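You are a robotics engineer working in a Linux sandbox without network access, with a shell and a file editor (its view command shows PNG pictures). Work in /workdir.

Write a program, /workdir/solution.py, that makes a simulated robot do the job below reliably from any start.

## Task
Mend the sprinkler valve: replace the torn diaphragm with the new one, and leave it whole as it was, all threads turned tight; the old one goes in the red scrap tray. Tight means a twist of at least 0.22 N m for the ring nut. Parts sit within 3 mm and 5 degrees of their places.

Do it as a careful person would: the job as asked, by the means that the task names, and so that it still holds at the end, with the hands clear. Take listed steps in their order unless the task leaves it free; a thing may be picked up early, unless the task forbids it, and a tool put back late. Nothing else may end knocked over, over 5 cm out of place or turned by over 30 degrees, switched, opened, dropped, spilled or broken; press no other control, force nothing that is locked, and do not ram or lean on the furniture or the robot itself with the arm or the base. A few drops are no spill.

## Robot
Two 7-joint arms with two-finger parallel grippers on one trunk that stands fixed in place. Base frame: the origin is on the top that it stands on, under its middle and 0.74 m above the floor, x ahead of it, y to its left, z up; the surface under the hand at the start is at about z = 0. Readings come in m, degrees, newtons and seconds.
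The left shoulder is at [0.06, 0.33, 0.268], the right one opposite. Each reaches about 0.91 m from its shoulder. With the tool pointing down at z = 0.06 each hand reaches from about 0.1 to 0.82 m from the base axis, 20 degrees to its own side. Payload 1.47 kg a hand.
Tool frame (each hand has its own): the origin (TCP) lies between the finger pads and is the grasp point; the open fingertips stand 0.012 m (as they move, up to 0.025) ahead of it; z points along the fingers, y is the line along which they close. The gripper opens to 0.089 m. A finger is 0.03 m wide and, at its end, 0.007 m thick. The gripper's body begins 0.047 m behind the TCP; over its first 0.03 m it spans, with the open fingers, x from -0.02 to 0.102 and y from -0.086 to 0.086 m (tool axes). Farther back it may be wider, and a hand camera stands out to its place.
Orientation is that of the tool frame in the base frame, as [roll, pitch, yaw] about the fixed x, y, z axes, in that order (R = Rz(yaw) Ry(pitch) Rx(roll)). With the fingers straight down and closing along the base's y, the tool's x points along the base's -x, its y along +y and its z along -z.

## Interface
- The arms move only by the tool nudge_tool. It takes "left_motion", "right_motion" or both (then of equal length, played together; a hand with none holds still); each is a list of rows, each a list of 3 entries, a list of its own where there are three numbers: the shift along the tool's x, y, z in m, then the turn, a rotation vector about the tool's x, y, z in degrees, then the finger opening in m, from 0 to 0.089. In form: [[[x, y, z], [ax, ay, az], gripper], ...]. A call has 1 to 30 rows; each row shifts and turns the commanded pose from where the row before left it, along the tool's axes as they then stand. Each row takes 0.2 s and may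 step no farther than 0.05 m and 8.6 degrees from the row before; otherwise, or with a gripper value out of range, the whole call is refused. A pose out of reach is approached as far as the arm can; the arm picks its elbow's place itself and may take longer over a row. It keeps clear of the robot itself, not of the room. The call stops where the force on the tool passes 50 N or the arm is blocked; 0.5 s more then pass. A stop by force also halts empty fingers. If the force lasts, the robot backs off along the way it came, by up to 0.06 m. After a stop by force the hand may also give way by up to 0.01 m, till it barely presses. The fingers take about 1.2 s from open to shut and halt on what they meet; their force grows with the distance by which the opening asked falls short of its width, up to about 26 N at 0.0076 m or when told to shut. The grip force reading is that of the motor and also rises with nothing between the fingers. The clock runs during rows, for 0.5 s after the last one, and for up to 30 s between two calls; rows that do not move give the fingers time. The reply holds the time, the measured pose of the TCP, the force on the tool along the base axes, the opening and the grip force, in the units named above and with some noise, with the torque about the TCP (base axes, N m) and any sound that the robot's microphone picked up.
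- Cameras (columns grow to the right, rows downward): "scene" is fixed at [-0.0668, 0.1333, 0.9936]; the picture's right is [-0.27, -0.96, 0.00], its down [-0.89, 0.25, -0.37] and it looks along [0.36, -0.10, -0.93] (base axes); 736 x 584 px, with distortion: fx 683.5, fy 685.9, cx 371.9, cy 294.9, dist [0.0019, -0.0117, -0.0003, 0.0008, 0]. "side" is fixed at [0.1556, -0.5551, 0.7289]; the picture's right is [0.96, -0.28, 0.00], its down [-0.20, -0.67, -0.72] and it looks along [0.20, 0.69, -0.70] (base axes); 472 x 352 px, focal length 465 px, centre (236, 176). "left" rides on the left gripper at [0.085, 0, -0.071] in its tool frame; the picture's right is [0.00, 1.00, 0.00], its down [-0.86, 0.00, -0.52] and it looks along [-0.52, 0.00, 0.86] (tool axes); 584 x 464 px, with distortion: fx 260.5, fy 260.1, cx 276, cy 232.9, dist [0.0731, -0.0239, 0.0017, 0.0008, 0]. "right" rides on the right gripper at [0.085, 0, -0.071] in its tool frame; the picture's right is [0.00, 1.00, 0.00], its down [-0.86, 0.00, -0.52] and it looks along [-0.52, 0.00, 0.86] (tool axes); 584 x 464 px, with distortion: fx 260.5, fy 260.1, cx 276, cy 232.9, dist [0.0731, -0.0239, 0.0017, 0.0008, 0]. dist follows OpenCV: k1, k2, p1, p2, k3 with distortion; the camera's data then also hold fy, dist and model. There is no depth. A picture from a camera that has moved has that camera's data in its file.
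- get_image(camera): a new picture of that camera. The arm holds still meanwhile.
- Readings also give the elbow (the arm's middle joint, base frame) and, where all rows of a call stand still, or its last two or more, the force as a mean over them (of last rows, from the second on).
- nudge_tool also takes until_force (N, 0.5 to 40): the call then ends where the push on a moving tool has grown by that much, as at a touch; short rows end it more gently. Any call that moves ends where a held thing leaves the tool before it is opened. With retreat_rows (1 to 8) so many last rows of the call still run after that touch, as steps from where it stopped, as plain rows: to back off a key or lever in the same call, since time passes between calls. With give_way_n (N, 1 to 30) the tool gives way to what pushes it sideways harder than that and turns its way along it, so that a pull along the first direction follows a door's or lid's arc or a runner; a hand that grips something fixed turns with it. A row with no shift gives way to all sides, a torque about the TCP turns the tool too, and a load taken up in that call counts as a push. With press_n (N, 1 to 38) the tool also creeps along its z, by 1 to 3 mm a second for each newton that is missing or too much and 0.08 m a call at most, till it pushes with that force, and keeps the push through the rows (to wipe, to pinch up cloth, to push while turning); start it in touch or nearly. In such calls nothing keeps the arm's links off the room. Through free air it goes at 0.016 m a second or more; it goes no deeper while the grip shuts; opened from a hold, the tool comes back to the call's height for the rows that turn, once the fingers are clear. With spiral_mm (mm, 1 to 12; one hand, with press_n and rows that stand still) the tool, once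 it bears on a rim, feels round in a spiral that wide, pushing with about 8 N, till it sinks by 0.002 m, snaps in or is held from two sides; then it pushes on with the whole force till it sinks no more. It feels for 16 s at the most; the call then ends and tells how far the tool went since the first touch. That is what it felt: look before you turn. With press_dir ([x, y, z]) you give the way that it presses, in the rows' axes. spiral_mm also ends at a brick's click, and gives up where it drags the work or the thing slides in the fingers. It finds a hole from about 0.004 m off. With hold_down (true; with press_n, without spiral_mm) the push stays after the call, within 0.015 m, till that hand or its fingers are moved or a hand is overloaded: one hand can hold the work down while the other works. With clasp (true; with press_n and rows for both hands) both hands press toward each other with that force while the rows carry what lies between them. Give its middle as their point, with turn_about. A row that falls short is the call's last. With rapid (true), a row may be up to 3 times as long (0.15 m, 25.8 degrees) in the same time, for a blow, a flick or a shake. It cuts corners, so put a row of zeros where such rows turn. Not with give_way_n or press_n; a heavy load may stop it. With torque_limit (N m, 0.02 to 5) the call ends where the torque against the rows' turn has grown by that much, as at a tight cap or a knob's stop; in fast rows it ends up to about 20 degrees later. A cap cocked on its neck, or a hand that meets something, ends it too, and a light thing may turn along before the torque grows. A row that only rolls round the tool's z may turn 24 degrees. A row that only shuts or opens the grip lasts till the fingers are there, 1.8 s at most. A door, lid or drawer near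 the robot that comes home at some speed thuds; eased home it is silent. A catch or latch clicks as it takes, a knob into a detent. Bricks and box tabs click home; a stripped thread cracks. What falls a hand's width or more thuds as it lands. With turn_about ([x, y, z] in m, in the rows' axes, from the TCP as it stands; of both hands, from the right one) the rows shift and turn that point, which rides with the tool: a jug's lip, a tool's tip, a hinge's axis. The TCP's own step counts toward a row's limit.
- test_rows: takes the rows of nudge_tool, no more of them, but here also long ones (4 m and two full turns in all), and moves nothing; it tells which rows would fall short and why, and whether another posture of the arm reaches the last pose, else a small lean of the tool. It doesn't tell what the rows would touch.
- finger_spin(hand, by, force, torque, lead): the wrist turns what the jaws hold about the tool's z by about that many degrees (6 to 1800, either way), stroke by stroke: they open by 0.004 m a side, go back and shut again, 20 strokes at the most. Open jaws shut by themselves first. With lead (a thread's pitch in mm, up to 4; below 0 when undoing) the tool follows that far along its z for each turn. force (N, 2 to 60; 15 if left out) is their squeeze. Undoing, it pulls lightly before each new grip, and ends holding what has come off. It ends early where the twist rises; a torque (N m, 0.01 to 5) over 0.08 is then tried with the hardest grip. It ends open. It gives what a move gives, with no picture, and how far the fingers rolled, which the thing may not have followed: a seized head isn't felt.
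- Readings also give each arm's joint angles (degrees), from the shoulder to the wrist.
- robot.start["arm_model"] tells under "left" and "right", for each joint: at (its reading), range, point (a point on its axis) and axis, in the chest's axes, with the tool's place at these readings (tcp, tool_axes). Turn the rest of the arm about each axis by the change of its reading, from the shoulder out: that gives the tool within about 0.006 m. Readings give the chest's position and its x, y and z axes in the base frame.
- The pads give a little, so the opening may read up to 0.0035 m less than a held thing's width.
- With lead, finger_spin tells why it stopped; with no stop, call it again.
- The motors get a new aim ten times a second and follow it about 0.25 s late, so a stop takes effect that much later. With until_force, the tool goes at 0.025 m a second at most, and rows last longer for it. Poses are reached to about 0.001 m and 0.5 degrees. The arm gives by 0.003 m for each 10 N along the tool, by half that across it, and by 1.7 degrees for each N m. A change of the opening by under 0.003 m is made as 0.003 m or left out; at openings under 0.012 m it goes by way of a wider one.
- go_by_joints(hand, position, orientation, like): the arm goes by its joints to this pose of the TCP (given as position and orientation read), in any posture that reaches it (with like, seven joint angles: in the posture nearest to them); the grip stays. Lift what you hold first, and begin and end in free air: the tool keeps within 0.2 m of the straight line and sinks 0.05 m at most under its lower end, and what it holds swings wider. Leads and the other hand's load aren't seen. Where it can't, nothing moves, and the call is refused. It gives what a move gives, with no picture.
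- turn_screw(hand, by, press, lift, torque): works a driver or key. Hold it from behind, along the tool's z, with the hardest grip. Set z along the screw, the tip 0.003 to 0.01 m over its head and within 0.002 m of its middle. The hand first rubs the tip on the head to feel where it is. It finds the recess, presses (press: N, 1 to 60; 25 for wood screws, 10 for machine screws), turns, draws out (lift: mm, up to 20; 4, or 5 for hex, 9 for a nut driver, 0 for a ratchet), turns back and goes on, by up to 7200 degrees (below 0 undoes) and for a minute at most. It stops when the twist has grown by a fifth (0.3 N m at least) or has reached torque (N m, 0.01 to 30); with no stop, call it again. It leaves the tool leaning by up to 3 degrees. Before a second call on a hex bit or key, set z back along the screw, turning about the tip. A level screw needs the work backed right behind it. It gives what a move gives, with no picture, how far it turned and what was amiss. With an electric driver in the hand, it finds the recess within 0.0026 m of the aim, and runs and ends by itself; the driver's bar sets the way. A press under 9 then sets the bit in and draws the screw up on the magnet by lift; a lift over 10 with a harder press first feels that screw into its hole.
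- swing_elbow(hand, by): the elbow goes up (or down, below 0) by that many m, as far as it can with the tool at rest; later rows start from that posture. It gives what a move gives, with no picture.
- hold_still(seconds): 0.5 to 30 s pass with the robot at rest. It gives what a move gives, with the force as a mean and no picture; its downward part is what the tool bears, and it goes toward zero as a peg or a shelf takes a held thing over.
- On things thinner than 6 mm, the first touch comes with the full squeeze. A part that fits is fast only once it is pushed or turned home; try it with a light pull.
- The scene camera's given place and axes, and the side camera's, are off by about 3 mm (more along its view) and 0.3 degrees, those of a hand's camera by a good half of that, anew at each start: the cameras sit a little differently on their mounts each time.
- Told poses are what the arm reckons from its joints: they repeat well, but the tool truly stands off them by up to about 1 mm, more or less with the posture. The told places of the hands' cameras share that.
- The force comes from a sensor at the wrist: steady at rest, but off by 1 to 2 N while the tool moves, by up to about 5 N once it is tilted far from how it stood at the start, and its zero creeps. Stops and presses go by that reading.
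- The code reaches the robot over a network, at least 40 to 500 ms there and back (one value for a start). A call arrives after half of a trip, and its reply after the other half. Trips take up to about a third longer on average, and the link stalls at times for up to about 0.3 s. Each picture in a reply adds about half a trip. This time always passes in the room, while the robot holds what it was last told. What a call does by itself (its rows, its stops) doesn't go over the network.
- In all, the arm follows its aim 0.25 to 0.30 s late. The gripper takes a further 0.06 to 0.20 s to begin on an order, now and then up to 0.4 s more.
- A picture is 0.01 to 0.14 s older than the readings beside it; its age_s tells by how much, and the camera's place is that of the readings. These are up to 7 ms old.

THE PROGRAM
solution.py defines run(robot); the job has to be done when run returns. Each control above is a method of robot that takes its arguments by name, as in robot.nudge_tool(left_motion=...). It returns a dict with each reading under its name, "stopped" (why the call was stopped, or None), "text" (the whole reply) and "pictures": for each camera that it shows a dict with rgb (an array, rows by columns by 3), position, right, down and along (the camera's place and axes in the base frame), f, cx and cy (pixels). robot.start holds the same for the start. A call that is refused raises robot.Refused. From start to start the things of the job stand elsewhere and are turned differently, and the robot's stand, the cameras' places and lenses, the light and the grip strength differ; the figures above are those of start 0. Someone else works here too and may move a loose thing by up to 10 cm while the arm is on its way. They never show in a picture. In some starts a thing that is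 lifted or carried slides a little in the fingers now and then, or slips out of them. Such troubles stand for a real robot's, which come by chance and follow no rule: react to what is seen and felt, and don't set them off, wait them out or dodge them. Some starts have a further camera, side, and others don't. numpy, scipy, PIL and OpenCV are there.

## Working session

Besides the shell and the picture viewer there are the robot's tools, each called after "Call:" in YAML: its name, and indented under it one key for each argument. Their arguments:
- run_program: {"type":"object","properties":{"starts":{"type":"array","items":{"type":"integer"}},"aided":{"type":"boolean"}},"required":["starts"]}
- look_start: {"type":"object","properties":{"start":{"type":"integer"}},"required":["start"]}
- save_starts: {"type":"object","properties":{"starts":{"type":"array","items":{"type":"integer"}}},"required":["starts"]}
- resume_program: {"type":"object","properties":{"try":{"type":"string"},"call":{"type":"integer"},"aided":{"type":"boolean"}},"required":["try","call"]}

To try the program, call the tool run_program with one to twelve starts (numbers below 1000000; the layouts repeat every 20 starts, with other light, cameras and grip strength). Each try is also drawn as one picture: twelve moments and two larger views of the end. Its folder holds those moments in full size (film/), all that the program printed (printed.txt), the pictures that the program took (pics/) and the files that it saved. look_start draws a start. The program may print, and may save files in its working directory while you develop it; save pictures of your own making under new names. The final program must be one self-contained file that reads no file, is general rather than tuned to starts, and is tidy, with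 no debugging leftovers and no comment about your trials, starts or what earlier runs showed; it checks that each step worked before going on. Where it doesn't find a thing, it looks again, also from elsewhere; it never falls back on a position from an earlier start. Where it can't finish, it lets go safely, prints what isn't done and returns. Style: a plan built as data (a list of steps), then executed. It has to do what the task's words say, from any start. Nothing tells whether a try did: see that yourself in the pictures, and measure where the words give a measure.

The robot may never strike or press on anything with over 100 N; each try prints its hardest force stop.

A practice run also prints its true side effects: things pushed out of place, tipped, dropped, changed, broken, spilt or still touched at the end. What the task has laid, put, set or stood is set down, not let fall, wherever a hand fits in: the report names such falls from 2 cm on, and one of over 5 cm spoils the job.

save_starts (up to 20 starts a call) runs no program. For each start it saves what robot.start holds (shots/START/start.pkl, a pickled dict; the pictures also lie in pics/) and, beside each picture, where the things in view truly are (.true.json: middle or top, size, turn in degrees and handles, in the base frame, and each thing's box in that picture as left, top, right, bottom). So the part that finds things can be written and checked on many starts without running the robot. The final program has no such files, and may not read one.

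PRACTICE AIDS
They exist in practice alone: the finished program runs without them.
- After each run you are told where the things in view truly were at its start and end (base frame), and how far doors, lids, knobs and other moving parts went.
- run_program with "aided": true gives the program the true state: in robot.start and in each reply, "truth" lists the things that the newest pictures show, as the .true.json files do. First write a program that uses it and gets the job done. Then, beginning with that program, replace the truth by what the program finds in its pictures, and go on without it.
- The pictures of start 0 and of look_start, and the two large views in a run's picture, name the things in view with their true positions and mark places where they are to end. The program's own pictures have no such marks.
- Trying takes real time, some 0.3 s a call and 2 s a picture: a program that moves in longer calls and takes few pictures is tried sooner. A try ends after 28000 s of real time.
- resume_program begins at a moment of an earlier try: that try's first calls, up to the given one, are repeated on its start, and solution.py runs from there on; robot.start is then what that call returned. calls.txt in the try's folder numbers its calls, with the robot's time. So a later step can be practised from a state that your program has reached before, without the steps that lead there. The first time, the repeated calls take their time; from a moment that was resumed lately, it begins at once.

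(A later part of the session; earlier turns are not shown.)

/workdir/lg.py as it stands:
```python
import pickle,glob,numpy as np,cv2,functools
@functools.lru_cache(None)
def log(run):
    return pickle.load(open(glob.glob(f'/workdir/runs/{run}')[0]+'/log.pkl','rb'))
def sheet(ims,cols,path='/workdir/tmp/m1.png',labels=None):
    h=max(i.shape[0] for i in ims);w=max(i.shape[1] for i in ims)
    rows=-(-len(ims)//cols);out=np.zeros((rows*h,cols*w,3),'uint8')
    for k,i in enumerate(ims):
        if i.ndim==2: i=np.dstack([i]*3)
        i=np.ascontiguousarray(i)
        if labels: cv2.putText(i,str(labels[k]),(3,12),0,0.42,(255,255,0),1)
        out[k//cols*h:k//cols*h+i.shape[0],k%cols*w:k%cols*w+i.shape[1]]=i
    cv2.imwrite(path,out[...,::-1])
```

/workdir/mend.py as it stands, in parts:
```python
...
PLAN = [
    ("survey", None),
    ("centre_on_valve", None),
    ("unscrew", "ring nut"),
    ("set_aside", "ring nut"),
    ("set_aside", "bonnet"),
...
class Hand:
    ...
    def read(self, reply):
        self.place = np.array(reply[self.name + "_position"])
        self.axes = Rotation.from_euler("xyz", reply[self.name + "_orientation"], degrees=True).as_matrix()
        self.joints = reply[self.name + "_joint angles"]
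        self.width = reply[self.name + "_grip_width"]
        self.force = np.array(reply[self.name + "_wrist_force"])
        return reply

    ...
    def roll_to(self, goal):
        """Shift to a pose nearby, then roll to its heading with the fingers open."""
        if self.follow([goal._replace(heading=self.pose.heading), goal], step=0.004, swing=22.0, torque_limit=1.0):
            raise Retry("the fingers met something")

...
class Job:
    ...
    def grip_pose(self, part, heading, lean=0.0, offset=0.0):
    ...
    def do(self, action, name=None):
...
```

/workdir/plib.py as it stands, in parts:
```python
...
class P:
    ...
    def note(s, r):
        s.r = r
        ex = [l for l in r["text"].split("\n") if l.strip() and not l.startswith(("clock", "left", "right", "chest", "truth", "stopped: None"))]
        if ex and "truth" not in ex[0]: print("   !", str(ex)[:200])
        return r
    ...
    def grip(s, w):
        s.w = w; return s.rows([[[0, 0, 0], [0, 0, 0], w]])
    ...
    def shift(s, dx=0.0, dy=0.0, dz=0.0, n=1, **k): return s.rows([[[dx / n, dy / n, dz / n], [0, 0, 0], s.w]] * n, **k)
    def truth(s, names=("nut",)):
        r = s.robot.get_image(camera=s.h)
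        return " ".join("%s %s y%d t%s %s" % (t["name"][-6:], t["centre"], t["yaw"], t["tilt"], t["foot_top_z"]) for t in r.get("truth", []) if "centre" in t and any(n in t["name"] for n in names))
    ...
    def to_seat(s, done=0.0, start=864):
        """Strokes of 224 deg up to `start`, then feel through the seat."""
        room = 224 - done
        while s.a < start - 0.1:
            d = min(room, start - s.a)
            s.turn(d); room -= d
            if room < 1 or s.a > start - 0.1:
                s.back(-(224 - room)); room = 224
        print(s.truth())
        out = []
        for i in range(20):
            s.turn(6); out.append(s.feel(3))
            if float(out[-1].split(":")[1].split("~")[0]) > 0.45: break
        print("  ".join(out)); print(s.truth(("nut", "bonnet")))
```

View /workdir/tmp/m1.png

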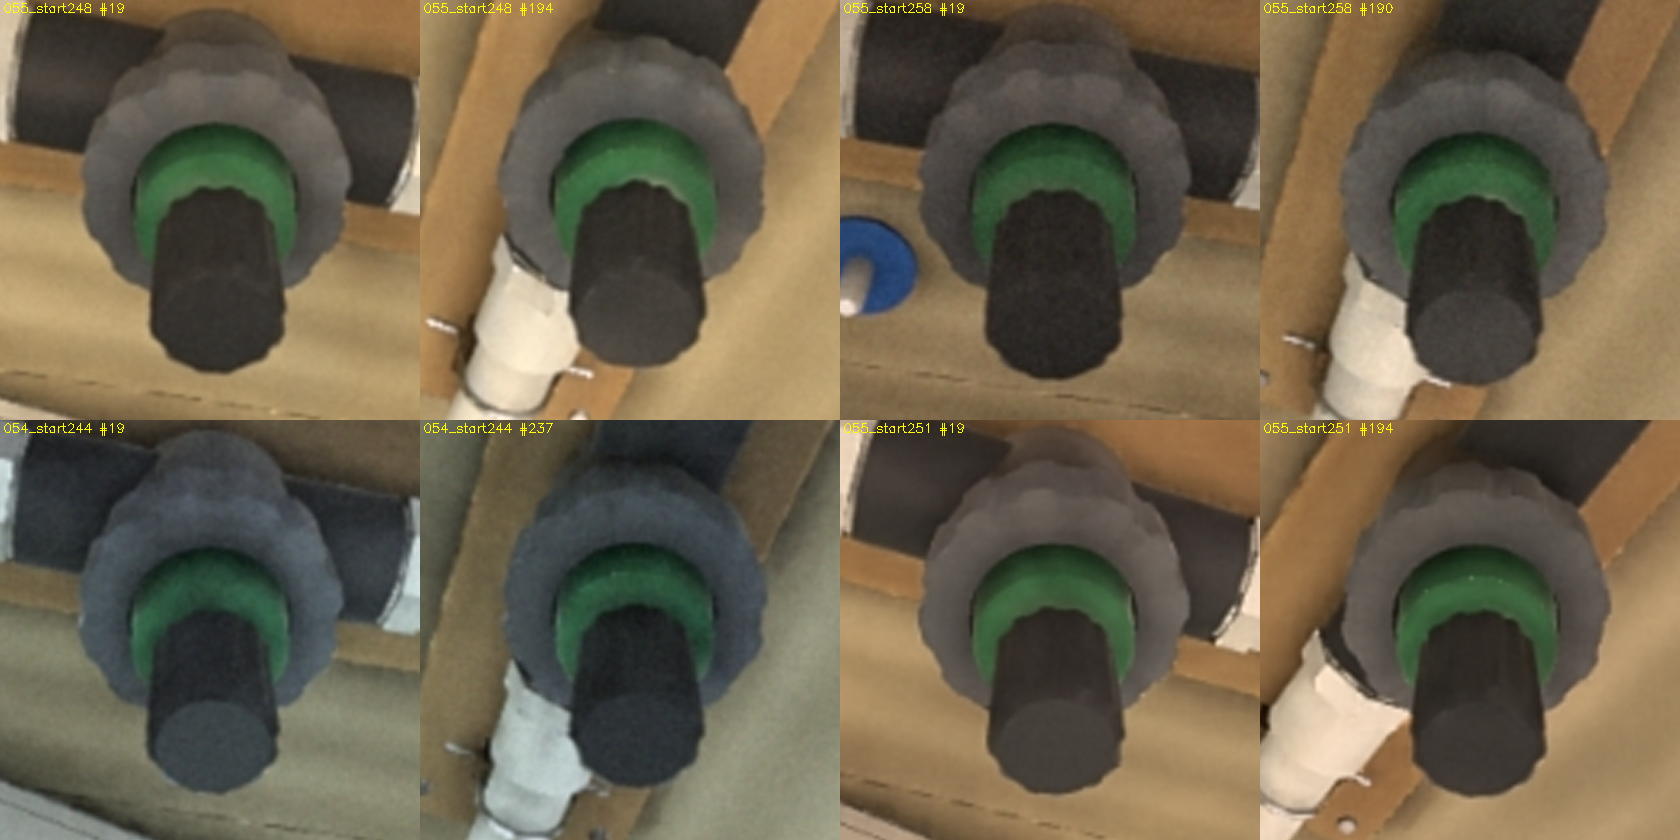

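```bash
cd /workdir && cat drive.tmpl; ls tmp | head -40; ls runs/00[1-4]*/pics | head -60; python3 - <<'E'
import cv2
im=cv2.imread('start0/pics/000_left.png'); sc=cv2.imread('start0/pics/000_scene.png')
print(im.shape,sc.shape)
E
```

```text
# ---- practice only: go on from a resumed moment with the state set by hand
def _clean_run(robot):
    job = Job(robot); T = job.things
    for hand in job.hands: job.rest(hand)
    view = job.scene()
    job.spot(job.tray, view)
    job.main = job.hand = job.hands[_S['main']]
    job.stroke = _S['stroke']; job.main.camera_shift[:2] = np.array(_S['cam']) / 1000
    for name, place in _S['parked'].items():
        T[name].place, T[name].seated, T[name].lost = np.array([*place, 0.0]), False, False
    for name in _S['seated']: T[name].seated = True
    part = T[_S['lost']]; part.seated = False; part.lost = part.fallen = True; part.place = np.array([*_S['near'], 0.0])
    job.valve.lost = False; job.put_valve_at(np.array([*_S['valve'], 0.0]))
    job.table.add(view, ROBOT + job.solids())
    for step in PLAN[_S['step']:_S['end']]:
        try: job.do(*step)
        except GiveUp as e:
            print('GAVE UP', step, e); return
    print('done')
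ds_bonnet.pkl
ds_new.pkl
ds_nut.pkl
ds_spring.pkl
ds_valve.pkl
m1.png
m2.png
samples.pkl
t14_new.txt
t14_old.txt
x.py
runs/002_start0/pics:
000_left.json
000_left.png
000_right.json
000_right.png
000_scene.json
000_scene.png
000_side.json
000_side.png
003_left.json
003_left.png
006_left.json
006_left.png
008_left.json
008_left.png
010_left.json
010_left.png
013_left.json
013_left.png
016_left.json
016_left.png
018_left.json
018_left.png
022_left.json
022_left.png
026_left.json
026_left.png
028_left.json
028_left.png
033_left.json
033_left.png

runs/003_start0/pics:
000_left.json
000_left.png
000_right.json
000_right.png
000_scene.json
000_scene.png
000_side.json
000_side.png
009_left.json
009_left.png
010_right.json
010_right.png
013_right.json
013_right.png
016_right.json
016_right.png
019_right.json
019_right.png
022_right.json
022_right.png
025_right.json
025_right.png
026_left.json
026_left.png

runs/004_start0/pics:
000_left.json
(464, 584, 3) (584, 736, 3)
```

```bash
cd /workdir && python3 - <<'E'
import cv2,glob
from lg import sheet
fs=sorted(glob.glob('runs/002_start0/pics/*left.png'))[1:10]
sheet([cv2.resize(cv2.imread(f)[...,::-1],(438,348)) for f in fs],3,labels=[f[-12:] for f in fs])
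E
```

```text
(no output)
```

View /workdir/tmp/m1.png

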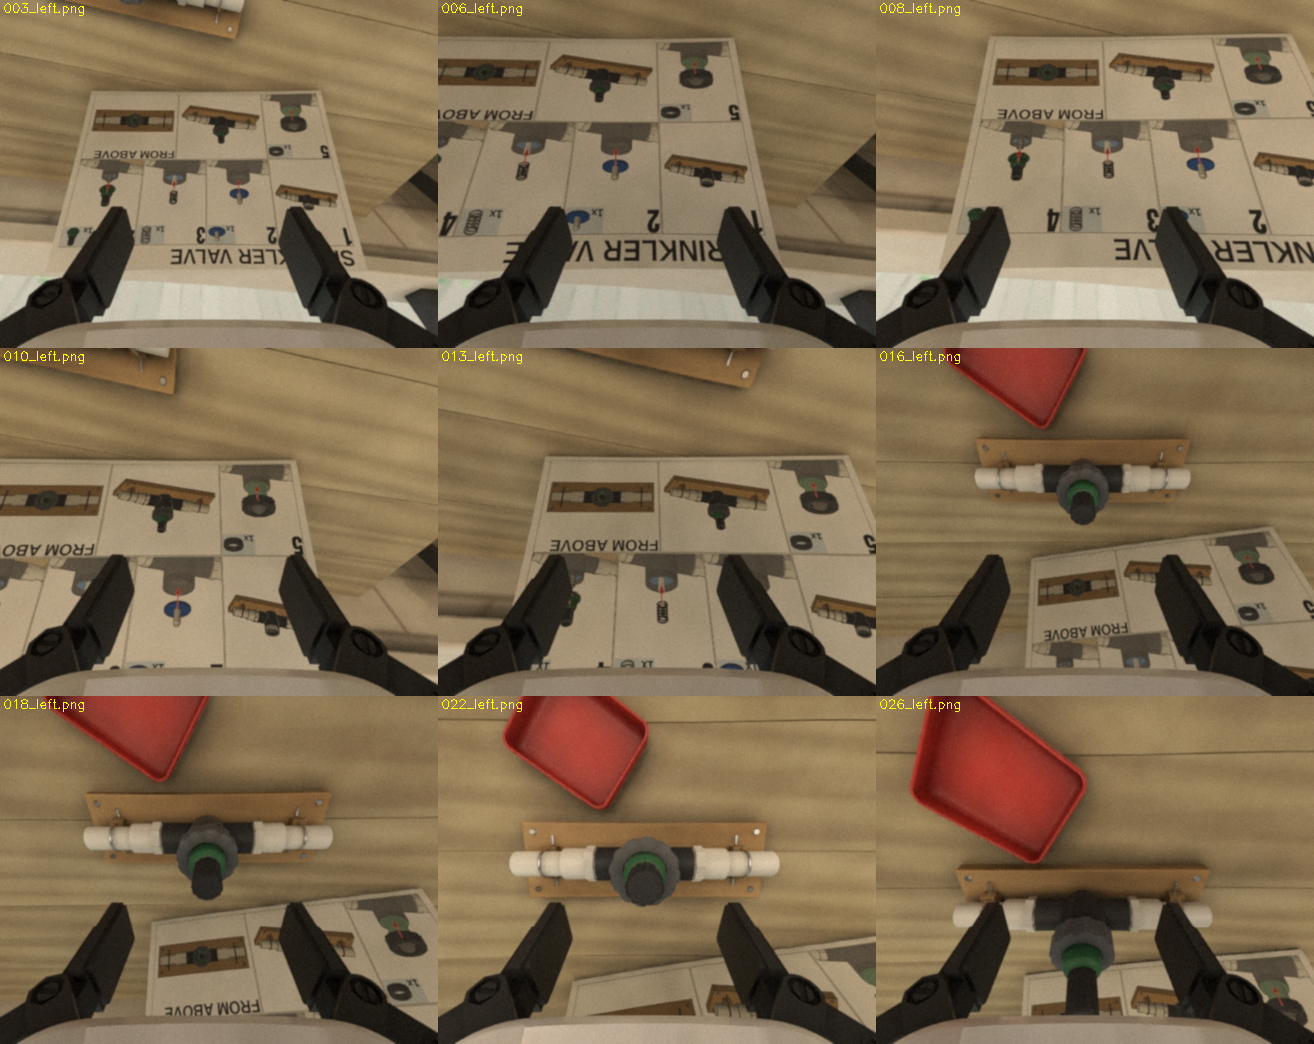

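```bash
cd /workdir && cat > body.py <<'E'

def run(robot):
    v = int(abs(robot.start["left_position"][0] * 1e4) + abs(robot.start["right_position"][1] * 1e4)) % 4
    parts = ["bonnet", "spring", "torn diaphragm"][:v]
    print("VARIANT", parts)
    job = Job(robot)
    job.under[job.things["spring"]] = job.things["torn diaphragm"]
    for step in PLAN[:4] + [("set_aside", n) for n in parts] + [("insert", n) for n in parts[::-1] + ["ring nut"]]:
        job.do(*step)
    hand = job.hand
    hand.roll_to(job.grip_pose(job.nut, job.stroke[1]))
    p = P(robot); p.h = hand.name
    print("stroke", round(job.stroke[1] - job.stroke[0]), p.truth(("nut", "bonnet", "torn")))
    p.grip(0.0)
    p.to_seat()
    p.grip(0.08)
E
sed -i 's/out.append(s.feel(3))$/out.append(s.feel(3))/; s/for i in range(20):/for i in range(17):/' plib.py
cat mend.py plib.py body.py > solution.py; python3 -m py_compile solution.py
```

```text
(no output)
```

Call:
run_program:
  starts: [8,28,48,18,38,58,11,31,51,19,39,59]
  aided: true

```text
start 8: the program ran to its end; ended at 267 s after 130 calls; force stops 0; side effects: none; picture: runs/070_start8/film.png
truly, at the start (base frame, m): new diaphragm middle [0.231, -0.328, 0.014], turned -93.0 degrees; valve bonnet middle [0.23, 0.07, 0.107], turned -90.0 degrees; ring nut middle [0.23, 0.07, 0.082], turned -90.0 degrees; red scrap tray top [0.258, -0.146, 0.004], turned -6.0 degrees; leaflet middle [0.485, 0.102, 0.133], turned -99.0 degrees; red scrap tray middle [0.258, -0.146, 0.013], turned -6.0 degrees
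truly, at the end (base frame, m): new diaphragm middle [0.231, -0.328, 0.014], turned -93.0 degrees; valve bonnet middle [0.23, 0.07, 0.107], turned -90.0 degrees; ring nut middle [0.23, 0.07, 0.082], turned 130.0 degrees; red scrap tray top [0.258, -0.146, 0.004], turned -6.0 degrees; red scrap tray middle [0.258, -0.146, 0.013], turned -6.0 degrees; leaflet middle [0.485, 0.102, 0.133], turned -99.0 degrees
VARIANT []
stroke 224 bonnet [0.23, 0.07, 0.107] y-90 t0 [0.075, 0.138] ng nut [0.23, 0.07, 0.089] y-50 t0 [0.08, 0.099]
ng nut [0.23, 0.07, 0.082] y166 t0 [0.073, 0.092]
870:0.05~0.00/0.02 F0  876:0.05~0.00/0.02 F0  882:0.11~0.02/0.02 F0  888:0.17~0.03/0.02 F0  894:0.26~0.03/0.02 F-0  900:0.29~0.02/0.02 F-0  906:0.65~0.03/0.07 F0
bonnet [0.23, 0.07, 0.107] y-90 t0 [0.075, 0.138] ng nut [0.23, 0.07, 0.082] y130 t0 [0.072, 0.091]

start 28: the program ran to its end; ended at 348 s after 199 calls; force stops 0; side effects: none; picture: runs/070_start28/film.png
truly, at the start (base frame, m): new diaphragm middle [0.231, -0.328, 0.014], turned -93.0 degrees; valve bonnet middle [0.23, 0.07, 0.107], turned -90.0 degrees; ring nut middle [0.23, 0.07, 0.082], turned -90.0 degrees; red scrap tray top [0.258, -0.146, 0.004], turned -6.0 degrees; leaflet middle [0.485, 0.102, 0.133], turned -99.0 degrees; red scrap tray middle [0.258, -0.146, 0.013], turned -6.0 degrees
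truly, at the end (base frame, m): new diaphragm middle [0.231, -0.328, 0.014], turned -93.0 degrees; valve bonnet middle [0.23, 0.07, 0.107], turned -90.0 degrees; ring nut middle [0.23, 0.07, 0.082], turned 75.0 degrees; red scrap tray top [0.258, -0.146, 0.004], turned -6.0 degrees; red scrap tray middle [0.258, -0.146, 0.013], turned -6.0 degrees; leaflet middle [0.485, 0.102, 0.133], turned -99.0 degrees
VARIANT ['bonnet']
stroke 224 bonnet [0.23, 0.07, 0.107] y-90 t0 [0.075, 0.138] ng nut [0.23, 0.07, 0.089] y-50 t0 [0.08, 0.099]
ng nut [0.23, 0.07, 0.082] y165 t0 [0.073, 0.092]
870:0.02~0.05/0.28 F-0  876:-0.06~0.00/0.17 F6  882:-0.01~0.04/0.22 F4  888:0.02~0.04/0.27 F2  894:0.01~0.03/0.41 F-1  900:0.03~0.05/0.16 F-0  906:0.02~0.01/0.27 F-0  912:0.01~0.04/0.27 F2  918:0.03~0.02/0.18 F0  924:0.00~0.04/0.09 F-0  930:-0.02~0.02/0.14 F0  936:-0.02~0.02/0.05 F2  942:-0.02~0.01/0.03 F-1  948:0.03~0.14/0.47 F-0  954:0.15~0.12/0.55 F-0  960:0.34~0.27/0.50 F-0  966:-0.02~0.09/0.13 F1
bonnet [0.23, 0.07, 0.107] y-90 t0 [0.075, 0.138] ng nut [0.23, 0.07, 0.082] y75 t0 [0.072, 0.091]

start 48: the program ran to its end; ended at 438 s after 260 calls; force stops 0; side effects: none; picture: runs/070_start48/film.png
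truly, at the start (base frame, m): new diaphragm middle [0.231, -0.328, 0.014], turned -93.0 degrees; valve bonnet middle [0.23, 0.07, 0.107], turned -90.0 degrees; ring nut middle [0.23, 0.07, 0.082], turned -90.0 degrees; red scrap tray top [0.258, -0.146, 0.004], turned -6.0 degrees; leaflet middle [0.485, 0.102, 0.133], turned -99.0 degrees; red scrap tray middle [0.258, -0.146, 0.013], turned -6.0 degrees
truly, at the end (base frame, m): new diaphragm middle [0.231, -0.328, 0.014], turned -93.0 degrees; valve bonnet middle [0.23, 0.07, 0.107], turned -91.0 degrees; ring nut middle [0.23, 0.07, 0.082], turned 73.0 degrees; red scrap tray top [0.258, -0.146, 0.004], turned -6.0 degrees; red scrap tray middle [0.258, -0.146, 0.013], turned -6.0 degrees; leaflet middle [0.485, 0.102, 0.133], turned -99.0 degrees
VARIANT ['bonnet', 'spring', 'torn diaphragm']
stroke 224 bonnet [0.23, 0.07, 0.107] y-91 t0 [0.075, 0.138] ng nut [0.23, 0.07, 0.089] y-54 t0 [0.08, 0.099]
ng nut [0.23, 0.07, 0.082] y161 t0 [0.073, 0.092]
870:-0.03~0.01/0.20 F1  876:-0.02~0.04/0.35 F4  882:-0.01~0.03/0.10 F-0  888:-0.00~0.04/0.29 F4  894:0.01~0.03/0.25 F0  900:-0.02~0.04/0.13 F2  906:0.05~0.02/0.12 F1  912:0.04~0.02/0.14 F1  918:-0.01~0.05/0.16 F1  924:0.01~0.03/0.08 F0  930:-0.01~0.03/0.16 F1  936:0.03~0.04/0.12 F0  942:0.02~0.04/0.16 F1  948:0.02~0.04/0.16 F0  954:0.33~0.08/0.21 F0  960:0.28~0.22/0.44 F1  966:0.14~0.18/0.64 F0
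bonnet [0.23, 0.07, 0.107] y-91 t0 [0.075, 0.138] ng nut [0.23, 0.07, 0.082] y73 t0 [0.072, 0.091]

start 18: the program ran to its end; ended at 472 s after 286 calls; force stops 0; side effects: none; picture: runs/070_start18/film.png
truly, at the start (base frame, m): new diaphragm middle [0.316, 0.018, 0.014], turned 141.0 degrees; valve bonnet middle [0.23, 0.07, 0.107], turned -90.0 degrees; ring nut middle [0.23, 0.07, 0.082], turned -90.0 degrees; red scrap tray top [0.29, -0.2, 0.004], turned -90.0 degrees; red scrap tray middle [0.29, -0.2, 0.013], turned -90.0 degrees; leaflet middle [0.494, 0.038, 0.133], turned -80.0 degrees
truly, at the end (base frame, m): new diaphragm middle [0.316, 0.018, 0.014], turned 141.0 degrees; valve bonnet middle [0.23, 0.07, 0.107], turned -97.0 degrees; ring nut middle [0.23, 0.07, 0.082], turned 76.0 degrees; red scrap tray top [0.29, -0.2, 0.004], turned -90.0 degrees; leaflet middle [0.494, 0.038, 0.133], turned -80.0 degrees; red scrap tray middle [0.29, -0.2, 0.013], turned -90.0 degrees
VARIANT ['bonnet', 'spring', 'torn diaphragm']
insert bonnet: it slipped out of the fingers; trying again
insert bonnet: it has to be taken anew, straight and by the main hand; trying again
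stroke 224 bonnet [0.23, 0.07, 0.107] y-97 t0 [0.075, 0.138] ng nut [0.23, 0.07, 0.089] y-50 t0 [0.08, 0.099]
ng nut [0.23, 0.07, 0.082] y166 t0 [0.073, 0.092]
870:-0.00~0.04/0.16 F2  876:0.01~0.03/0.20 F2  882:0.04~0.03/0.13 F3  888:0.04~0.02/0.22 F3  894:0.02~0.02/0.35 F3  900:0.03~0.02/0.23 F2  906:0.00~0.05/0.43 F4  912:0.00~0.04/0.53 F3  918:0.01~0.02/0.11 F1  924:-0.00~0.03/0.14 F5  930:0.00~0.04/0.70 F2  936:-0.02~0.02/0.67 F2  942:0.01~0.04/0.37 F1  948:-0.10~0.32/0.72 F1  954:0.77~0.18/0.11 F1
bonnet [0.23, 0.07, 0.107] y-97 t0 [0.075, 0.138] ng nut [0.23, 0.07, 0.082] y76 t0 [0.072, 0.091]

start 38: the program ran to its end; ended at 462 s after 259 calls; force stops 0; side effects: none; picture: runs/070_start38/film.png
truly, at the start (base frame, m): new diaphragm middle [0.316, 0.018, 0.014], turned 141.0 degrees; valve bonnet middle [0.23, 0.07, 0.107], turned -90.0 degrees; ring nut middle [0.23, 0.07, 0.082], turned -90.0 degrees; red scrap tray top [0.29, -0.2, 0.004], turned -90.0 degrees; leaflet middle [0.494, 0.038, 0.133], turned -80.0 degrees; red scrap tray middle [0.29, -0.2, 0.013], turned -90.0 degrees
truly, at the end (base frame, m): new diaphragm middle [0.316, 0.018, 0.014], turned 141.0 degrees; valve bonnet middle [0.231, 0.07, 0.107], turned -91.0 degrees; ring nut middle [0.23, 0.07, 0.082], turned 61.0 degrees; red scrap tray top [0.29, -0.2, 0.004], turned -90.0 degrees; leaflet middle [0.494, 0.038, 0.133], turned -80.0 degrees; red scrap tray middle [0.29, -0.2, 0.013], turned -90.0 degrees
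VARIANT ['bonnet', 'spring', 'torn diaphragm']
stroke 224 bonnet [0.231, 0.07, 0.107] y-91 t0 [0.075, 0.138] ng nut [0.23, 0.07, 0.089] y-54 t0 [0.08, 0.099]
ng nut [0.23, 0.07, 0.082] y163 t0 [0.073, 0.092]
870:0.02~0.04/0.16 F-1  876:-0.01~0.00/0.07 F2  882:-0.01~0.04/0.47 F1  888:-0.03~0.03/0.23 F3  894:-0.01~0.04/0.38 F1  900:-0.01~0.04/0.34 F0  906:0.01~0.04/0.10 F3  912:-0.00~0.04/0.24 F0  918:0.03~0.03/0.16 F-1  924:-0.03~0.01/0.48 F0  930:0.01~0.03/0.03 F-1  936:0.02~0.04/0.55 F-0  942:0.02~0.04/0.62 F-1  948:-0.04~0.01/0.11 F-1  954:-0.05~0.00/0.43 F-1  960:0.02~0.04/0.46 F-1  966:0.03~0.08/0.68 F-1
bonnet [0.231, 0.07, 0.107] y-91 t0 [0.075, 0.138] ng nut [0.23, 0.07, 0.082] y61 t0 [0.072, 0.091]

start 58: the program ran to its end; ended at 330 s after 195 calls; force stops 0; side effects: none; picture: runs/070_start58/film.png
truly, at the start (base frame, m): new diaphragm middle [0.316, 0.018, 0.014], turned 141.0 degrees; valve bonnet middle [0.23, 0.07, 0.107], turned -90.0 degrees; ring nut middle [0.23, 0.07, 0.082], turned -90.0 degrees; red scrap tray top [0.29, -0.2, 0.004], turned -90.0 degrees; leaflet middle [0.494, 0.038, 0.133], turned -80.0 degrees; red scrap tray middle [0.29, -0.2, 0.013], turned -90.0 degrees
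truly, at the end (base frame, m): new diaphragm middle [0.316, 0.018, 0.014], turned 141.0 degrees; valve bonnet middle [0.23, 0.07, 0.107], turned -90.0 degrees; ring nut middle [0.23, 0.07, 0.082], turned 74.0 degrees; red scrap tray top [0.29, -0.2, 0.004], turned -90.0 degrees; leaflet middle [0.494, 0.038, 0.133], turned -80.0 degrees; red scrap tray middle [0.29, -0.2, 0.013], turned -90.0 degrees
VARIANT ['bonnet']
stroke 224 bonnet [0.23, 0.07, 0.107] y-90 t0 [0.075, 0.138] ng nut [0.23, 0.07, 0.089] y-52 t0 [0.08, 0.099]
ng nut [0.23, 0.07, 0.082] y163 t0 [0.073, 0.092]
870:0.00~0.04/0.16 F1  876:0.00~0.04/0.08 F1  882:-0.02~0.04/0.16 F0  888:0.03~0.01/0.03 F2  894:-0.06~0.01/0.03 F1  900:-0.05~0.00/0.07 F3  906:0.00~0.02/0.43 F1  912:0.04~0.01/0.30 F1  918:0.00~0.04/0.29 F1  924:-0.07~0.00/0.20 F-0  930:-0.01~0.04/0.23 F-0  936:-0.02~0.04/0.39 F0  942:-0.02~0.04/0.50 F-0  948:-0.04~0.08/0.68 F0  954:0.40~0.26/0.33 F1  960:0.65~0.13/0.13 F-0
bonnet [0.23, 0.07, 0.107] y-90 t0 [0.075, 0.138] ng nut [0.23, 0.07, 0.082] y74 t0 [0.072, 0.091]

start 11: the program ran to its end; ended at 381 s after 228 calls; force stops 0; side effects: none; picture: runs/070_start11/film.png
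truly, at the start (base frame, m): new diaphragm middle [0.221, -0.166, 0.014], turned -31.0 degrees; valve bonnet middle [0.28, 0.07, 0.107], turned -90.0 degrees; ring nut middle [0.28, 0.07, 0.082], turned -90.0 degrees; red scrap tray top [0.34, -0.2, 0.004], turned -90.0 degrees; leaflet middle [0.544, 0.144, 0.133], turned -102.0 degrees; red scrap tray middle [0.34, -0.2, 0.013], turned -90.0 degrees
truly, at the end (base frame, m): new diaphragm middle [0.221, -0.166, 0.014], turned -31.0 degrees; valve bonnet middle [0.28, 0.07, 0.107], turned -90.0 degrees; ring nut middle [0.28, 0.07, 0.082], turned 76.0 degrees; red scrap tray top [0.34, -0.2, 0.004], turned -90.0 degrees; leaflet middle [0.544, 0.144, 0.133], turned -102.0 degrees; red scrap tray middle [0.34, -0.2, 0.013], turned -90.0 degrees
VARIANT ['bonnet', 'spring']
stroke 224 bonnet [0.28, 0.07, 0.107] y-90 t0 [0.075, 0.138] ng nut [0.28, 0.07, 0.089] y-50 t0 [0.08, 0.099]
ng nut [0.28, 0.07, 0.082] y165 t0 [0.073, 0.092]
870:0.00~0.04/0.38 F2  876:0.01~0.02/0.31 F2  882:-0.06~0.00/0.06 F1  888:-0.02~0.02/0.31 F4  894:0.01~0.02/0.03 F1  900:-0.04~0.01/0.01 F0  906:-0.03~0.01/0.04 F-0  912:-0.02~0.01/0.01 F-0  918:0.01~0.01/0.06 F-0  924:0.00~0.03/0.04 F0  930:0.02~0.02/0.03 F-0  936:-0.00~0.02/0.03 F-0  942:0.02~0.02/0.03 F0  948:-0.00~0.07/0.28 F-0  954:0.21~0.07/0.15 F0  960:0.29~0.15/0.13 F0  966:0.27~0.07/0.42 F1
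bonnet [0.28, 0.07, 0.107] y-90 t0 [0.075, 0.138] ng nut [0.28, 0.07, 0.082] y76 t0 [0.072, 0.091]

start 31: the program ran to its end; ended at 408 s after 258 calls; force stops 0; side effects: none; picture: runs/070_start31/film.png
truly, at the start (base frame, m): new diaphragm middle [0.221, -0.166, 0.014], turned -31.0 degrees; valve bonnet middle [0.28, 0.07, 0.107], turned -90.0 degrees; ring nut middle [0.28, 0.07, 0.082], turned -90.0 degrees; red scrap tray top [0.34, -0.2, 0.004], turned -90.0 degrees; leaflet middle [0.544, 0.144, 0.133], turned -102.0 degrees; red scrap tray middle [0.34, -0.2, 0.013], turned -90.0 degrees
truly, at the end (base frame, m): new diaphragm middle [0.221, -0.166, 0.014], turned -31.0 degrees; valve bonnet middle [0.281, 0.07, 0.107], turned 82.0 degrees; ring nut middle [0.28, 0.07, 0.082], turned 78.0 degrees; red scrap tray top [0.34, -0.2, 0.004], turned -90.0 degrees; leaflet middle [0.544, 0.144, 0.133], turned -102.0 degrees; red scrap tray middle [0.34, -0.2, 0.013], turned -90.0 degrees
VARIANT ['bonnet']
set aside bonnet: it slipped out of the fingers; trying again
set aside bonnet: the fingers did not get hold of it; trying again
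insert bonnet: it has to be taken anew, straight and by the main hand; trying again
stroke 224 bonnet [0.281, 0.07, 0.107] y82 t0 [0.075, 0.138] ng nut [0.28, 0.07, 0.089] y-48 t0 [0.08, 0.099]
ng nut [0.28, 0.07, 0.082] y167 t0 [0.073, 0.092]
870:0.01~0.03/0.33 F1  876:0.02~0.02/0.20 F1  882:0.01~0.03/0.33 F2  888:-0.01~0.03/0.42 F1  894:-0.01~0.03/0.32 F0  900:-0.05~0.00/0.07 F-0  906:-0.04~0.00/0.34 F2  912:-0.03~0.02/0.08 F0  918:-0.03~0.02/0.07 F-0  924:0.03~0.00/0.08 F3  930:0.01~0.03/0.17 F3  936:-0.03~0.02/0.09 F4  942:-0.03~0.02/0.08 F4  948:-0.01~0.03/0.13 F3  954:0.16~0.15/0.29 F2  960:0.22~0.28/0.58 F1  966:0.20~0.23/0.29 F-0
bonnet [0.281, 0.07, 0.107] y82 t0 [0.075, 0.138] ng nut [0.28, 0.07, 0.082] y78 t0 [0.072, 0.091]

start 51: the program ran to its end; ended at 409 s after 199 calls; force stops 0; side effects: none; picture: runs/070_start51/film.png
truly, at the start (base frame, m): new diaphragm middle [0.221, -0.166, 0.014], turned -31.0 degrees; valve bonnet middle [0.28, 0.07, 0.107], turned -90.0 degrees; ring nut middle [0.28, 0.07, 0.082], turned -90.0 degrees; red scrap tray top [0.34, -0.2, 0.004], turned -90.0 degrees; red scrap tray middle [0.34, -0.2, 0.013], turned -90.0 degrees; leaflet middle [0.544, 0.144, 0.133], turned -102.0 degrees
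truly, at the end (base frame, m): new diaphragm middle [0.221, -0.166, 0.014], turned -31.0 degrees; valve bonnet middle [0.28, 0.07, 0.107], turned -90.0 degrees; ring nut middle [0.28, 0.07, 0.082], turned 76.0 degrees; red scrap tray top [0.34, -0.2, 0.004], turned -90.0 degrees; leaflet middle [0.544, 0.144, 0.133], turned -102.0 degrees; red scrap tray middle [0.34, -0.2, 0.013], turned -90.0 degrees
VARIANT ['bonnet']
stroke 224 bonnet [0.28, 0.07, 0.107] y-90 t0 [0.075, 0.138] ng nut [0.28, 0.07, 0.089] y-50 t0 [0.08, 0.099]
ng nut [0.28, 0.07, 0.082] y165 t0 [0.073, 0.092]
870:0.05~0.00/0.12 F2  876:-0.05~0.01/0.06 F0  882:0.00~0.03/0.40 F1  888:-0.02~0.04/0.09 F0  894:-0.04~0.01/0.05 F1  900:-0.02~0.03/0.10 F1  906:-0.02~0.01/0.01 F0  912:0.01~0.01/0.01 F-0  918:-0.01~0.01/0.01 F-0  924:-0.02~0.01/0.01 F-1  930:0.03~0.00/0.01 F3  936:0.05~0.00/0.01 F3  942:0.03~0.00/0.01 F3  948:0.21~0.04/0.10 F1  954:0.04~0.21/0.67 F-0  960:0.19~0.26/0.44 F0  966:0.04~0.21/0.34 F-0
bonnet [0.28, 0.07, 0.107] y-90 t0 [0.075, 0.138] ng nut [0.28, 0.07, 0.082] y76 t0 [0.072, 0.091]

start 19: the program ran to its end; ended at 241 s after 130 calls; force stops 0; side effects: none; picture: runs/070_start19/film.png
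truly, at the start (base frame, m): new diaphragm middle [0.369, -0.095, 0.014], turned 77.0 degrees; valve bonnet middle [0.28, 0.07, 0.107], turned -90.0 degrees; ring nut middle [0.28, 0.07, 0.082], turned -90.0 degrees; red scrap tray top [0.172, -0.125, 0.004], turned -45.0 degrees; leaflet middle [0.538, 0.144, 0.133], turned -89.0 degrees; red scrap tray middle [0.172, -0.125, 0.013], turned -45.0 degrees
truly, at the end (base frame, m): new diaphragm middle [0.369, -0.095, 0.014], turned 77.0 degrees; valve bonnet middle [0.28, 0.07, 0.107], turned -90.0 degrees; ring nut middle [0.28, 0.07, 0.082], turned 129.0 degrees; red scrap tray top [0.172, -0.125, 0.004], turned -45.0 degrees; red scrap tray middle [0.172, -0.125, 0.013], turned -45.0 degrees; leaflet middle [0.538, 0.144, 0.133], turned -89.0 degrees
VARIANT []
stroke 224 bonnet [0.28, 0.07, 0.107] y-90 t0 [0.075, 0.138] ng nut [0.28, 0.07, 0.089] y-51 t0 [0.08, 0.099]
ng nut [0.28, 0.07, 0.082] y164 t0 [0.073, 0.092]
870:-0.01~0.00/0.01 F0  876:0.08~0.00/0.01 F0  882:0.15~0.00/0.01 F0  888:0.29~0.00/0.01 F3  894:0.37~0.00/0.00 F3  900:0.36~0.01/0.02 F3  906:0.63~0.01/0.01 F3
bonnet [0.28, 0.07, 0.107] y-90 t0 [0.075, 0.138] ng nut [0.28, 0.07, 0.082] y129 t0 [0.072, 0.091]

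start 39: the program ran to its end; ended at 383 s after 229 calls; force stops 0; side effects: none; picture: runs/070_start39/film.png
truly, at the start (base frame, m): new diaphragm middle [0.369, -0.095, 0.014], turned 77.0 degrees; valve bonnet middle [0.28, 0.07, 0.107], turned -90.0 degrees; ring nut middle [0.28, 0.07, 0.082], turned -90.0 degrees; red scrap tray top [0.172, -0.125, 0.004], turned -45.0 degrees; leaflet middle [0.538, 0.144, 0.133], turned -89.0 degrees; red scrap tray middle [0.172, -0.125, 0.013], turned -45.0 degrees
truly, at the end (base frame, m): new diaphragm middle [0.369, -0.095, 0.014], turned 77.0 degrees; valve bonnet middle [0.281, 0.07, 0.107], turned -90.0 degrees; ring nut middle [0.28, 0.07, 0.082], turned 77.0 degrees; red scrap tray top [0.172, -0.125, 0.004], turned -45.0 degrees; red scrap tray middle [0.172, -0.125, 0.013], turned -45.0 degrees; leaflet middle [0.538, 0.144, 0.133], turned -89.0 degrees
VARIANT ['bonnet', 'spring']
stroke 224 bonnet [0.281, 0.07, 0.107] y-90 t0 [0.075, 0.138] ng nut [0.28, 0.07, 0.089] y-50 t0 [0.08, 0.099]
ng nut [0.28, 0.07, 0.082] y166 t0 [0.073, 0.092]
870:0.02~0.04/0.20 F5  876:-0.02~0.03/0.22 F3  882:-0.01~0.04/0.22 F1  888:-0.03~0.03/0.35 F3  894:-0.04~0.00/0.06 F2  900:-0.03~0.00/0.08 F1  906:-0.02~0.03/0.34 F2  912:-0.02~0.04/0.29 F1  918:0.00~0.03/0.15 F2  924:0.01~0.03/0.18 F1  930:-0.04~0.01/0.11 F1  936:-0.03~0.01/0.01 F1  942:0.02~0.00/0.02 F1  948:0.04~0.02/0.08 F3  954:0.09~0.03/0.14 F2  960:0.34~0.17/0.43 F2  966:0.11~0.34/0.35 F1
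bonnet [0.281, 0.07, 0.107] y-90 t0 [0.075, 0.138] ng nut [0.28, 0.07, 0.082] y77 t0 [0.072, 0.091]

start 59: the program ran to its end; ended at 529 s after 257 calls; force stops 0; side effects: none; picture: runs/070_start59/film.png
truly, at the start (base frame, m): new diaphragm middle [0.369, -0.095, 0.014], turned 77.0 degrees; valve bonnet middle [0.28, 0.07, 0.107], turned -90.0 degrees; ring nut middle [0.28, 0.07, 0.082], turned -90.0 degrees; red scrap tray top [0.172, -0.125, 0.004], turned -45.0 degrees; leaflet middle [0.538, 0.144, 0.133], turned -89.0 degrees; red scrap tray middle [0.172, -0.125, 0.013], turned -45.0 degrees
truly, at the end (base frame, m): new diaphragm middle [0.369, -0.095, 0.014], turned 77.0 degrees; valve bonnet middle [0.28, 0.069, 0.107], turned -90.0 degrees; ring nut middle [0.28, 0.07, 0.082], turned 77.0 degrees; red scrap tray top [0.172, -0.125, 0.004], turned -45.0 degrees; red scrap tray middle [0.172, -0.125, 0.013], turned -45.0 degrees; leaflet middle [0.538, 0.144, 0.133], turned -89.0 degrees
VARIANT ['bonnet', 'spring', 'torn diaphragm']
stroke 224 bonnet [0.28, 0.069, 0.107] y-90 t0 [0.075, 0.138] ng nut [0.28, 0.07, 0.089] y-50 t0 [0.08, 0.099]
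ng nut [0.28, 0.07, 0.082] y165 t0 [0.073, 0.092]
870:-0.00~0.04/0.25 F0  876:0.00~0.04/0.18 F1  882:0.01~0.04/0.21 F3  888:0.02~0.05/0.15 F1  894:0.01~0.02/0.04 F0  900:-0.00~0.01/0.01 F0  906:0.00~0.03/0.03 F0  912:-0.04~0.00/0.06 F0  918:-0.01~0.02/0.06 F0  924:0.03~0.01/0.01 F-0  930:-0.00~0.02/0.03 F0  936:-0.02~0.02/0.02 F0  942:0.02~0.03/0.03 F0  948:0.04~0.08/0.12 F0  954:-0.02~0.26/0.47 F0  960:0.16~0.19/0.31 F0  966:0.16~0.22/0.34 F0
bonnet [0.28, 0.069, 0.107] y-90 t0 [0.075, 0.138] ng nut [0.28, 0.07, 0.082] y77 t0 [0.072, 0.091]
```

```bash
cd /workdir; sed -n 62,74p runs/055_start248/calls.txt | tr '\n' ';'
cat >> plib.py <<'E'
    def state(s):
        r = s.note(s.robot.hold_still(seconds=0.5)); h = s.h
        return "z%.1f F%s" % (1000 * r[h + "_position"][2], np.round(r[h + "_wrist_force"], 1).tolist())
    def push(s, dz, n, limit):
        out = []
        for i in range(n):
            s.shift(dz=dz); out.append(s.state())
            if abs(s.r[s.h + "_wrist_force"][2]) > limit: break
        print("  ".join(out))
E
cat > body.py <<'E'
def run(robot):
    p = P(robot); p.w = 0.0
    print(p.r[p.h + "_position"], p.r[p.h + "_orientation"], p.r[p.h + "_grip_width"], p.r[p.h + "_wrist_force"], p.truth(("bonnet",)))
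    p.push(-0.001, 4, 15)
    print(p.truth(("bonnet",)))
    p.push(0.001, 16, 25)
    print(p.truth(("bonnet",)))
    p.push(-0.001, 16, 40)
    print(p.truth(("bonnet",)))
E
cat plib.py body.py > solution.py
```

```text
62 133.3 s nudge_tool;63 133.4 s get_image;64 133.7 s test_rows;65 137.7 s nudge_tool;66 140.8 s nudge_tool;67 142.2 s nudge_tool;68 143.7 s nudge_tool;69 143.9 s test_rows;70 148.2 s nudge_tool;71 148.3 s get_image;72 151.7 s nudge_tool;73 152.9 s nudge_tool;74 154.2 s nudge_tool;
```

Call:
resume_program:
  try: "055_start248"
  call: 150
  aided: true

```text
start 248: the program ran to its end; ended at 361 s after 76 calls; force stops 0; side effects: sv bonnet is still touched; picture: runs/071_start248/film.png
truly, at the start (base frame, m): new diaphragm middle [0.231, -0.328, 0.014], turned -93.0 degrees; valve bonnet middle [0.23, 0.07, 0.107], turned -90.0 degrees; ring nut middle [0.23, 0.07, 0.082], turned -90.0 degrees; red scrap tray top [0.258, -0.146, 0.004], turned -6.0 degrees; leaflet middle [0.485, 0.102, 0.133], turned -99.0 degrees; red scrap tray middle [0.258, -0.146, 0.013], turned -6.0 degrees
truly, at the end (base frame, m): new diaphragm middle [0.23, 0.071, 0.084], turned -94.0 degrees; valve bonnet middle [0.229, 0.07, 0.111], turned -91.0 degrees; ring nut middle [0.112, -0.137, 0.01], turned -50.0 degrees; torn diaphragm middle [0.26, -0.146, 0.018], turned -89.0 degrees; red scrap tray top [0.258, -0.146, 0.004], turned -6.0 degrees; leaflet middle [0.485, 0.102, 0.133], turned -99.0 degrees; red scrap tray middle [0.258, -0.146, 0.013], turned -6.0 degrees
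[0.2299, 0.0696, 0.1379] [-180.0, 0.0, 54.8] 0.0235 [-0.4, 0.1, 0.1] bonnet [0.23, 0.07, 0.107] y-91 t0 [0.075, 0.138]
z138.6 F[1.0, -0.1, -1.2]  z139.8 F[0.2, -0.1, -1.0]  z140.9 F[-0.3, -0.1, -1.1]  z141.6 F[-0.1, -0.2, -1.3]
bonnet [0.229, 0.07, 0.11] y-91 t0 [0.079, 0.142]
z141.0 F[-0.2, -0.2, -1.2]  z139.5 F[0.2, -0.1, -1.0]  z138.8 F[0.0, -0.1, -1.1]  z137.7 F[-0.1, -0.1, -0.3]  z137.7 F[-0.1, -0.4, 2.4]  z137.8 F[0.1, 0.2, 4.7]  z137.8 F[-0.8, 0.3, 4.9]  z137.8 F[0.5, 0.2, 8.6]  z137.8 F[-2.7, 2.8, 13.6]  z137.6 F[-1.2, 1.5, 12.7]  z137.5 F[-1.2, 1.6, 12.7]  z137.5 F[-3.3, 2.8, 15.4]  z137.5 F[-4.1, 5.1, 19.9]  z137.5 F[-5.2, 6.3, 22.4]  z137.5 F[-5.9, 6.9, 24.4]  z137.5 F[-6.7, 8.0, 26.8]
bonnet [0.23, 0.07, 0.107] y-91 t0 [0.075, 0.138]
z137.5 F[-6.6, 7.9, 26.8]  z137.5 F[-5.8, 6.7, 24.5]  z137.5 F[-5.3, 6.4, 22.4]  z137.5 F[-4.0, 4.8, 19.9]  z137.5 F[-2.3, 5.7, 17.1]  z137.4 F[-1.5, 2.2, 11.8]  z137.4 F[0.6, 3.2, 10.1]  z137.4 F[1.4, 1.4, 7.0]  z137.4 F[0.2, -1.4, 4.1]  z137.4 F[0.8, 0.3, 2.9]  z137.4 F[0.2, 0.0, 0.0]  z137.7 F[0.2, -0.1, -1.2]  z138.9 F[0.1, 0.0, -0.9]  z139.6 F[0.2, 0.1, -1.0]  z141.0 F[0.0, 0.1, -1.0]  z141.5 F[0.1, 0.1, -0.9]
bonnet [0.229, 0.07, 0.111] y-91 t0 [0.079, 0.142]
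```

```bash
cd /workdir && cat > body.py <<'E'
def run(robot):
    p = P(robot); p.w = 0.0
    print(p.r[p.h + "_position"], p.r[p.h + "_orientation"], p.r[p.h + "_grip_width"], p.r[p.h + "_wrist_force"], p.truth(("bonnet",)))
    p.push(0.001, 5, 8)
    p.push(-0.001, 9, 30)
    print(p.truth(("bonnet",)))
    p.push(0.001, 9, 8)
    print(p.truth(("bonnet",)))
    p.push(-0.001, 4, 30)
E
cat plib.py body.py > solution.py; grep -h -A14 "^STEP ('insert', 'bonnet')" runs/042_start1[23]*/trace.txt | head -5; for r in runs/04[25]_*/ runs/037*/ runs/030*/ runs/029*/; do python3 - $r <<'E'
import sys,re
t=open(sys.argv[1]+'trace.txt').read()
try:
    a=t.split("STEP ('insert', 'bonnet')")[1].split("STEP")[0]
    b=t.split("STEP ('screw_on'")[1].split("STEP")[0]
except IndexError: sys.exit()
low=re.findall(r"lower \('gap (\S+)', 'xy err', (\[.*?\]), 'foot', (\[.*?\])",a)[-1]
n=len(re.findall(r"torque_limit': 0.25",b))
print(sys.argv[1][5:-1],n,low)
E
done | awk '{print}' | sort -k2,2n | head -70
```

```text
STEP ('insert', 'bonnet') call 129 t 250.9
      #131 t256 l 19r  p[0.3147, -0.1003, 0.1122] w0.0416 F[-0.1, 1.0, -0.3] Tz0.00 j4,7 [118, 112]  
    approach ('left', [0.3147, -0.1003, 0.063], 69, 128, 0)
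      #132 pic left []
    search green [('0.88', [0.314, -0.102, 0.0], [0.0, -0.0, 1.0])]
030_start55 4 ('0.3', '[-0.3, -0.3]', '[-0.5, -0.0, 62.7]')
030_start57 4 ('-0.0', '[-0.7, -0.3]', '[-0.4, 0.0, 62.6]')
030_start70 4 ('-0.1', '[-0.1, 0.5]', '[0.1, -0.0, 63.7]')
037_start127 4 ('-1.3', '[0.2, 0.3]', '[-0.9, -0.0, 63.3]')
037_start129 4 ('-0.3', '[0.3, 0.2]', '[-0.1, -0.0, 63.2]')
045_start132 4 ('-0.3', '[-0.2, 0.2]', '[-0.0, 0.0, 63.5]')
029_start40 5 ('0.0', '[0.6, -0.4]', '[-0.3, -0.0, 62.6]')
029_start41 5 ('-0.4', '[0.1, 0.2]', '[0.4, 0.0, 64.1]')
029_start42 5 ('-0.2', '[-0.1, -0.2]', '[0.1, -0.0, 62.4]')
029_start43 5 ('0.0', '[0.6, -0.0]', '[-0.1, 0.0, 63.7]')
029_start44 5 ('-0.4', '[-0.3, 0.2]', '[0.1, -0.0, 63.6]')
029_start45 5 ('-0.5', '[0.3, -0.3]', '[-0.2, -0.0, 63.5]')
029_start46 5 ('-0.2', '[0.5, -0.3]', '[0.4, 0.0, 62.6]')
029_start47 5 ('-0.3', '[-0.4, 0.0]', '[-0.0, -0.0, 63.5]')
029_start48 5 ('-0.3', '[0.2, 0.2]', '[-0.6, -0.0, 63.1]')
029_start49 5 ('0.1', '[0.5, 0.2]', '[0.3, 0.0, 63.0]')
029_start50 5 ('-0.2', '[0.1, 0.4]', '[0.3, 0.0, 63.7]')
029_start51 5 ('-0.2', '[-0.5, -0.3]', '[-0.5, -0.0, 63.2]')
030_start53 5 ('-0.0', '[-0.0, -0.5]', '[-0.8, -0.0, 62.5]')
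030_start54 5 ('-0.0', '[0.6, -0.2]', '[0.6, 0.0, 62.5]')
030_start56 5 ('-0.3', '[0.4, 0.0]', '[0.9, 0.0, 63.2]')
030_start58 5 ('-0.3', '[0.6, -0.0]', '[0.6, -0.0, 63.0]')
030_start59 5 ('-0.2', '[0.4, 0.1]', '[0.4, 0.0, 63.0]')
030_start61 5 ('-0.4', '[0.6, 0.0]', '[-0.1, -0.0, 63.2]')
030_start77 5 ('-0.4', '[0.1, -0.6]', '[-0.9, -0.0, 63.3]')
037_start120 5 ('-0.3', '[0.3, -0.4]', '[-0.4, -0.0, 63.0]')
037_start121 5 ('-0.5', '[0.4, -0.5]', '[-0.1, -0.0, 63.2]')
037_start122 5 ('-0.2', '[0.8, -0.3]', '[0.2, -0.0, 62.8]')
037_start123 5 ('-0.3', '[-0.1, -0.8]', '[0.1, -0.0, 63.3]')
037_start124 5 ('-0.1', '[-0.4, -0.6]', '[-0.4, 0.0, 62.4]')
037_start126 5 ('1.5', '[0.9, 0.1]', '[-0.2, -0.0, 63.5]')
037_start128 5 ('-0.2', '[0.2, -0.2]', '[0.4, 0.0, 62.9]')
037_start130 5 ('-0.3', '[-0.2, 0.2]', '[-0.0, -0.0, 63.1]')
042_start127 5 ('-1.0', '[-0.1, -0.1]', '[-0.5, -0.0, 63.2]')
042_start137 5 ('0.2', '[0.0, -0.4]', '[0.7, -0.0, 63.2]')
045_start110 5 ('-0.5', '[0.3, -0.1]', '[-0.0, -0.0, 62.7]')
045_start112 5 ('-0.2', '[0.6, 0.8]', '[-0.5, 0.0, 63.4]')
045_start130 5 ('0.2', '[-0.1, 0.6]', '[0.6, -0.0, 63.1]')
045_start150 5 ('-0.1', '[0.1, 0.2]', '[0.0, -0.0, 62.9]')
045_start152 5 ('0.3', '[-0.3, 0.5]', '[-0.7, -0.0, 63.2]')
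045_start172 5 ('0.1', '[0.3, 0.9]', '[0.4, -0.0, 63.4]')
045_start32 5 ('-0.2', '[-0.1, 0.7]', '[0.1, -0.0, 63.1]')
030_start52 6 ('-0.3', '[0.1, 0.8]', '[0.2, 0.0, 63.5]')
030_start63 6 ('-0.3', '[0.3, -0.5]', '[0.5, 0.0, 63.3]')
042_start150 6 ('-0.3', '[0.5, -0.0]', '[0.3, -0.0, 62.7]')
```

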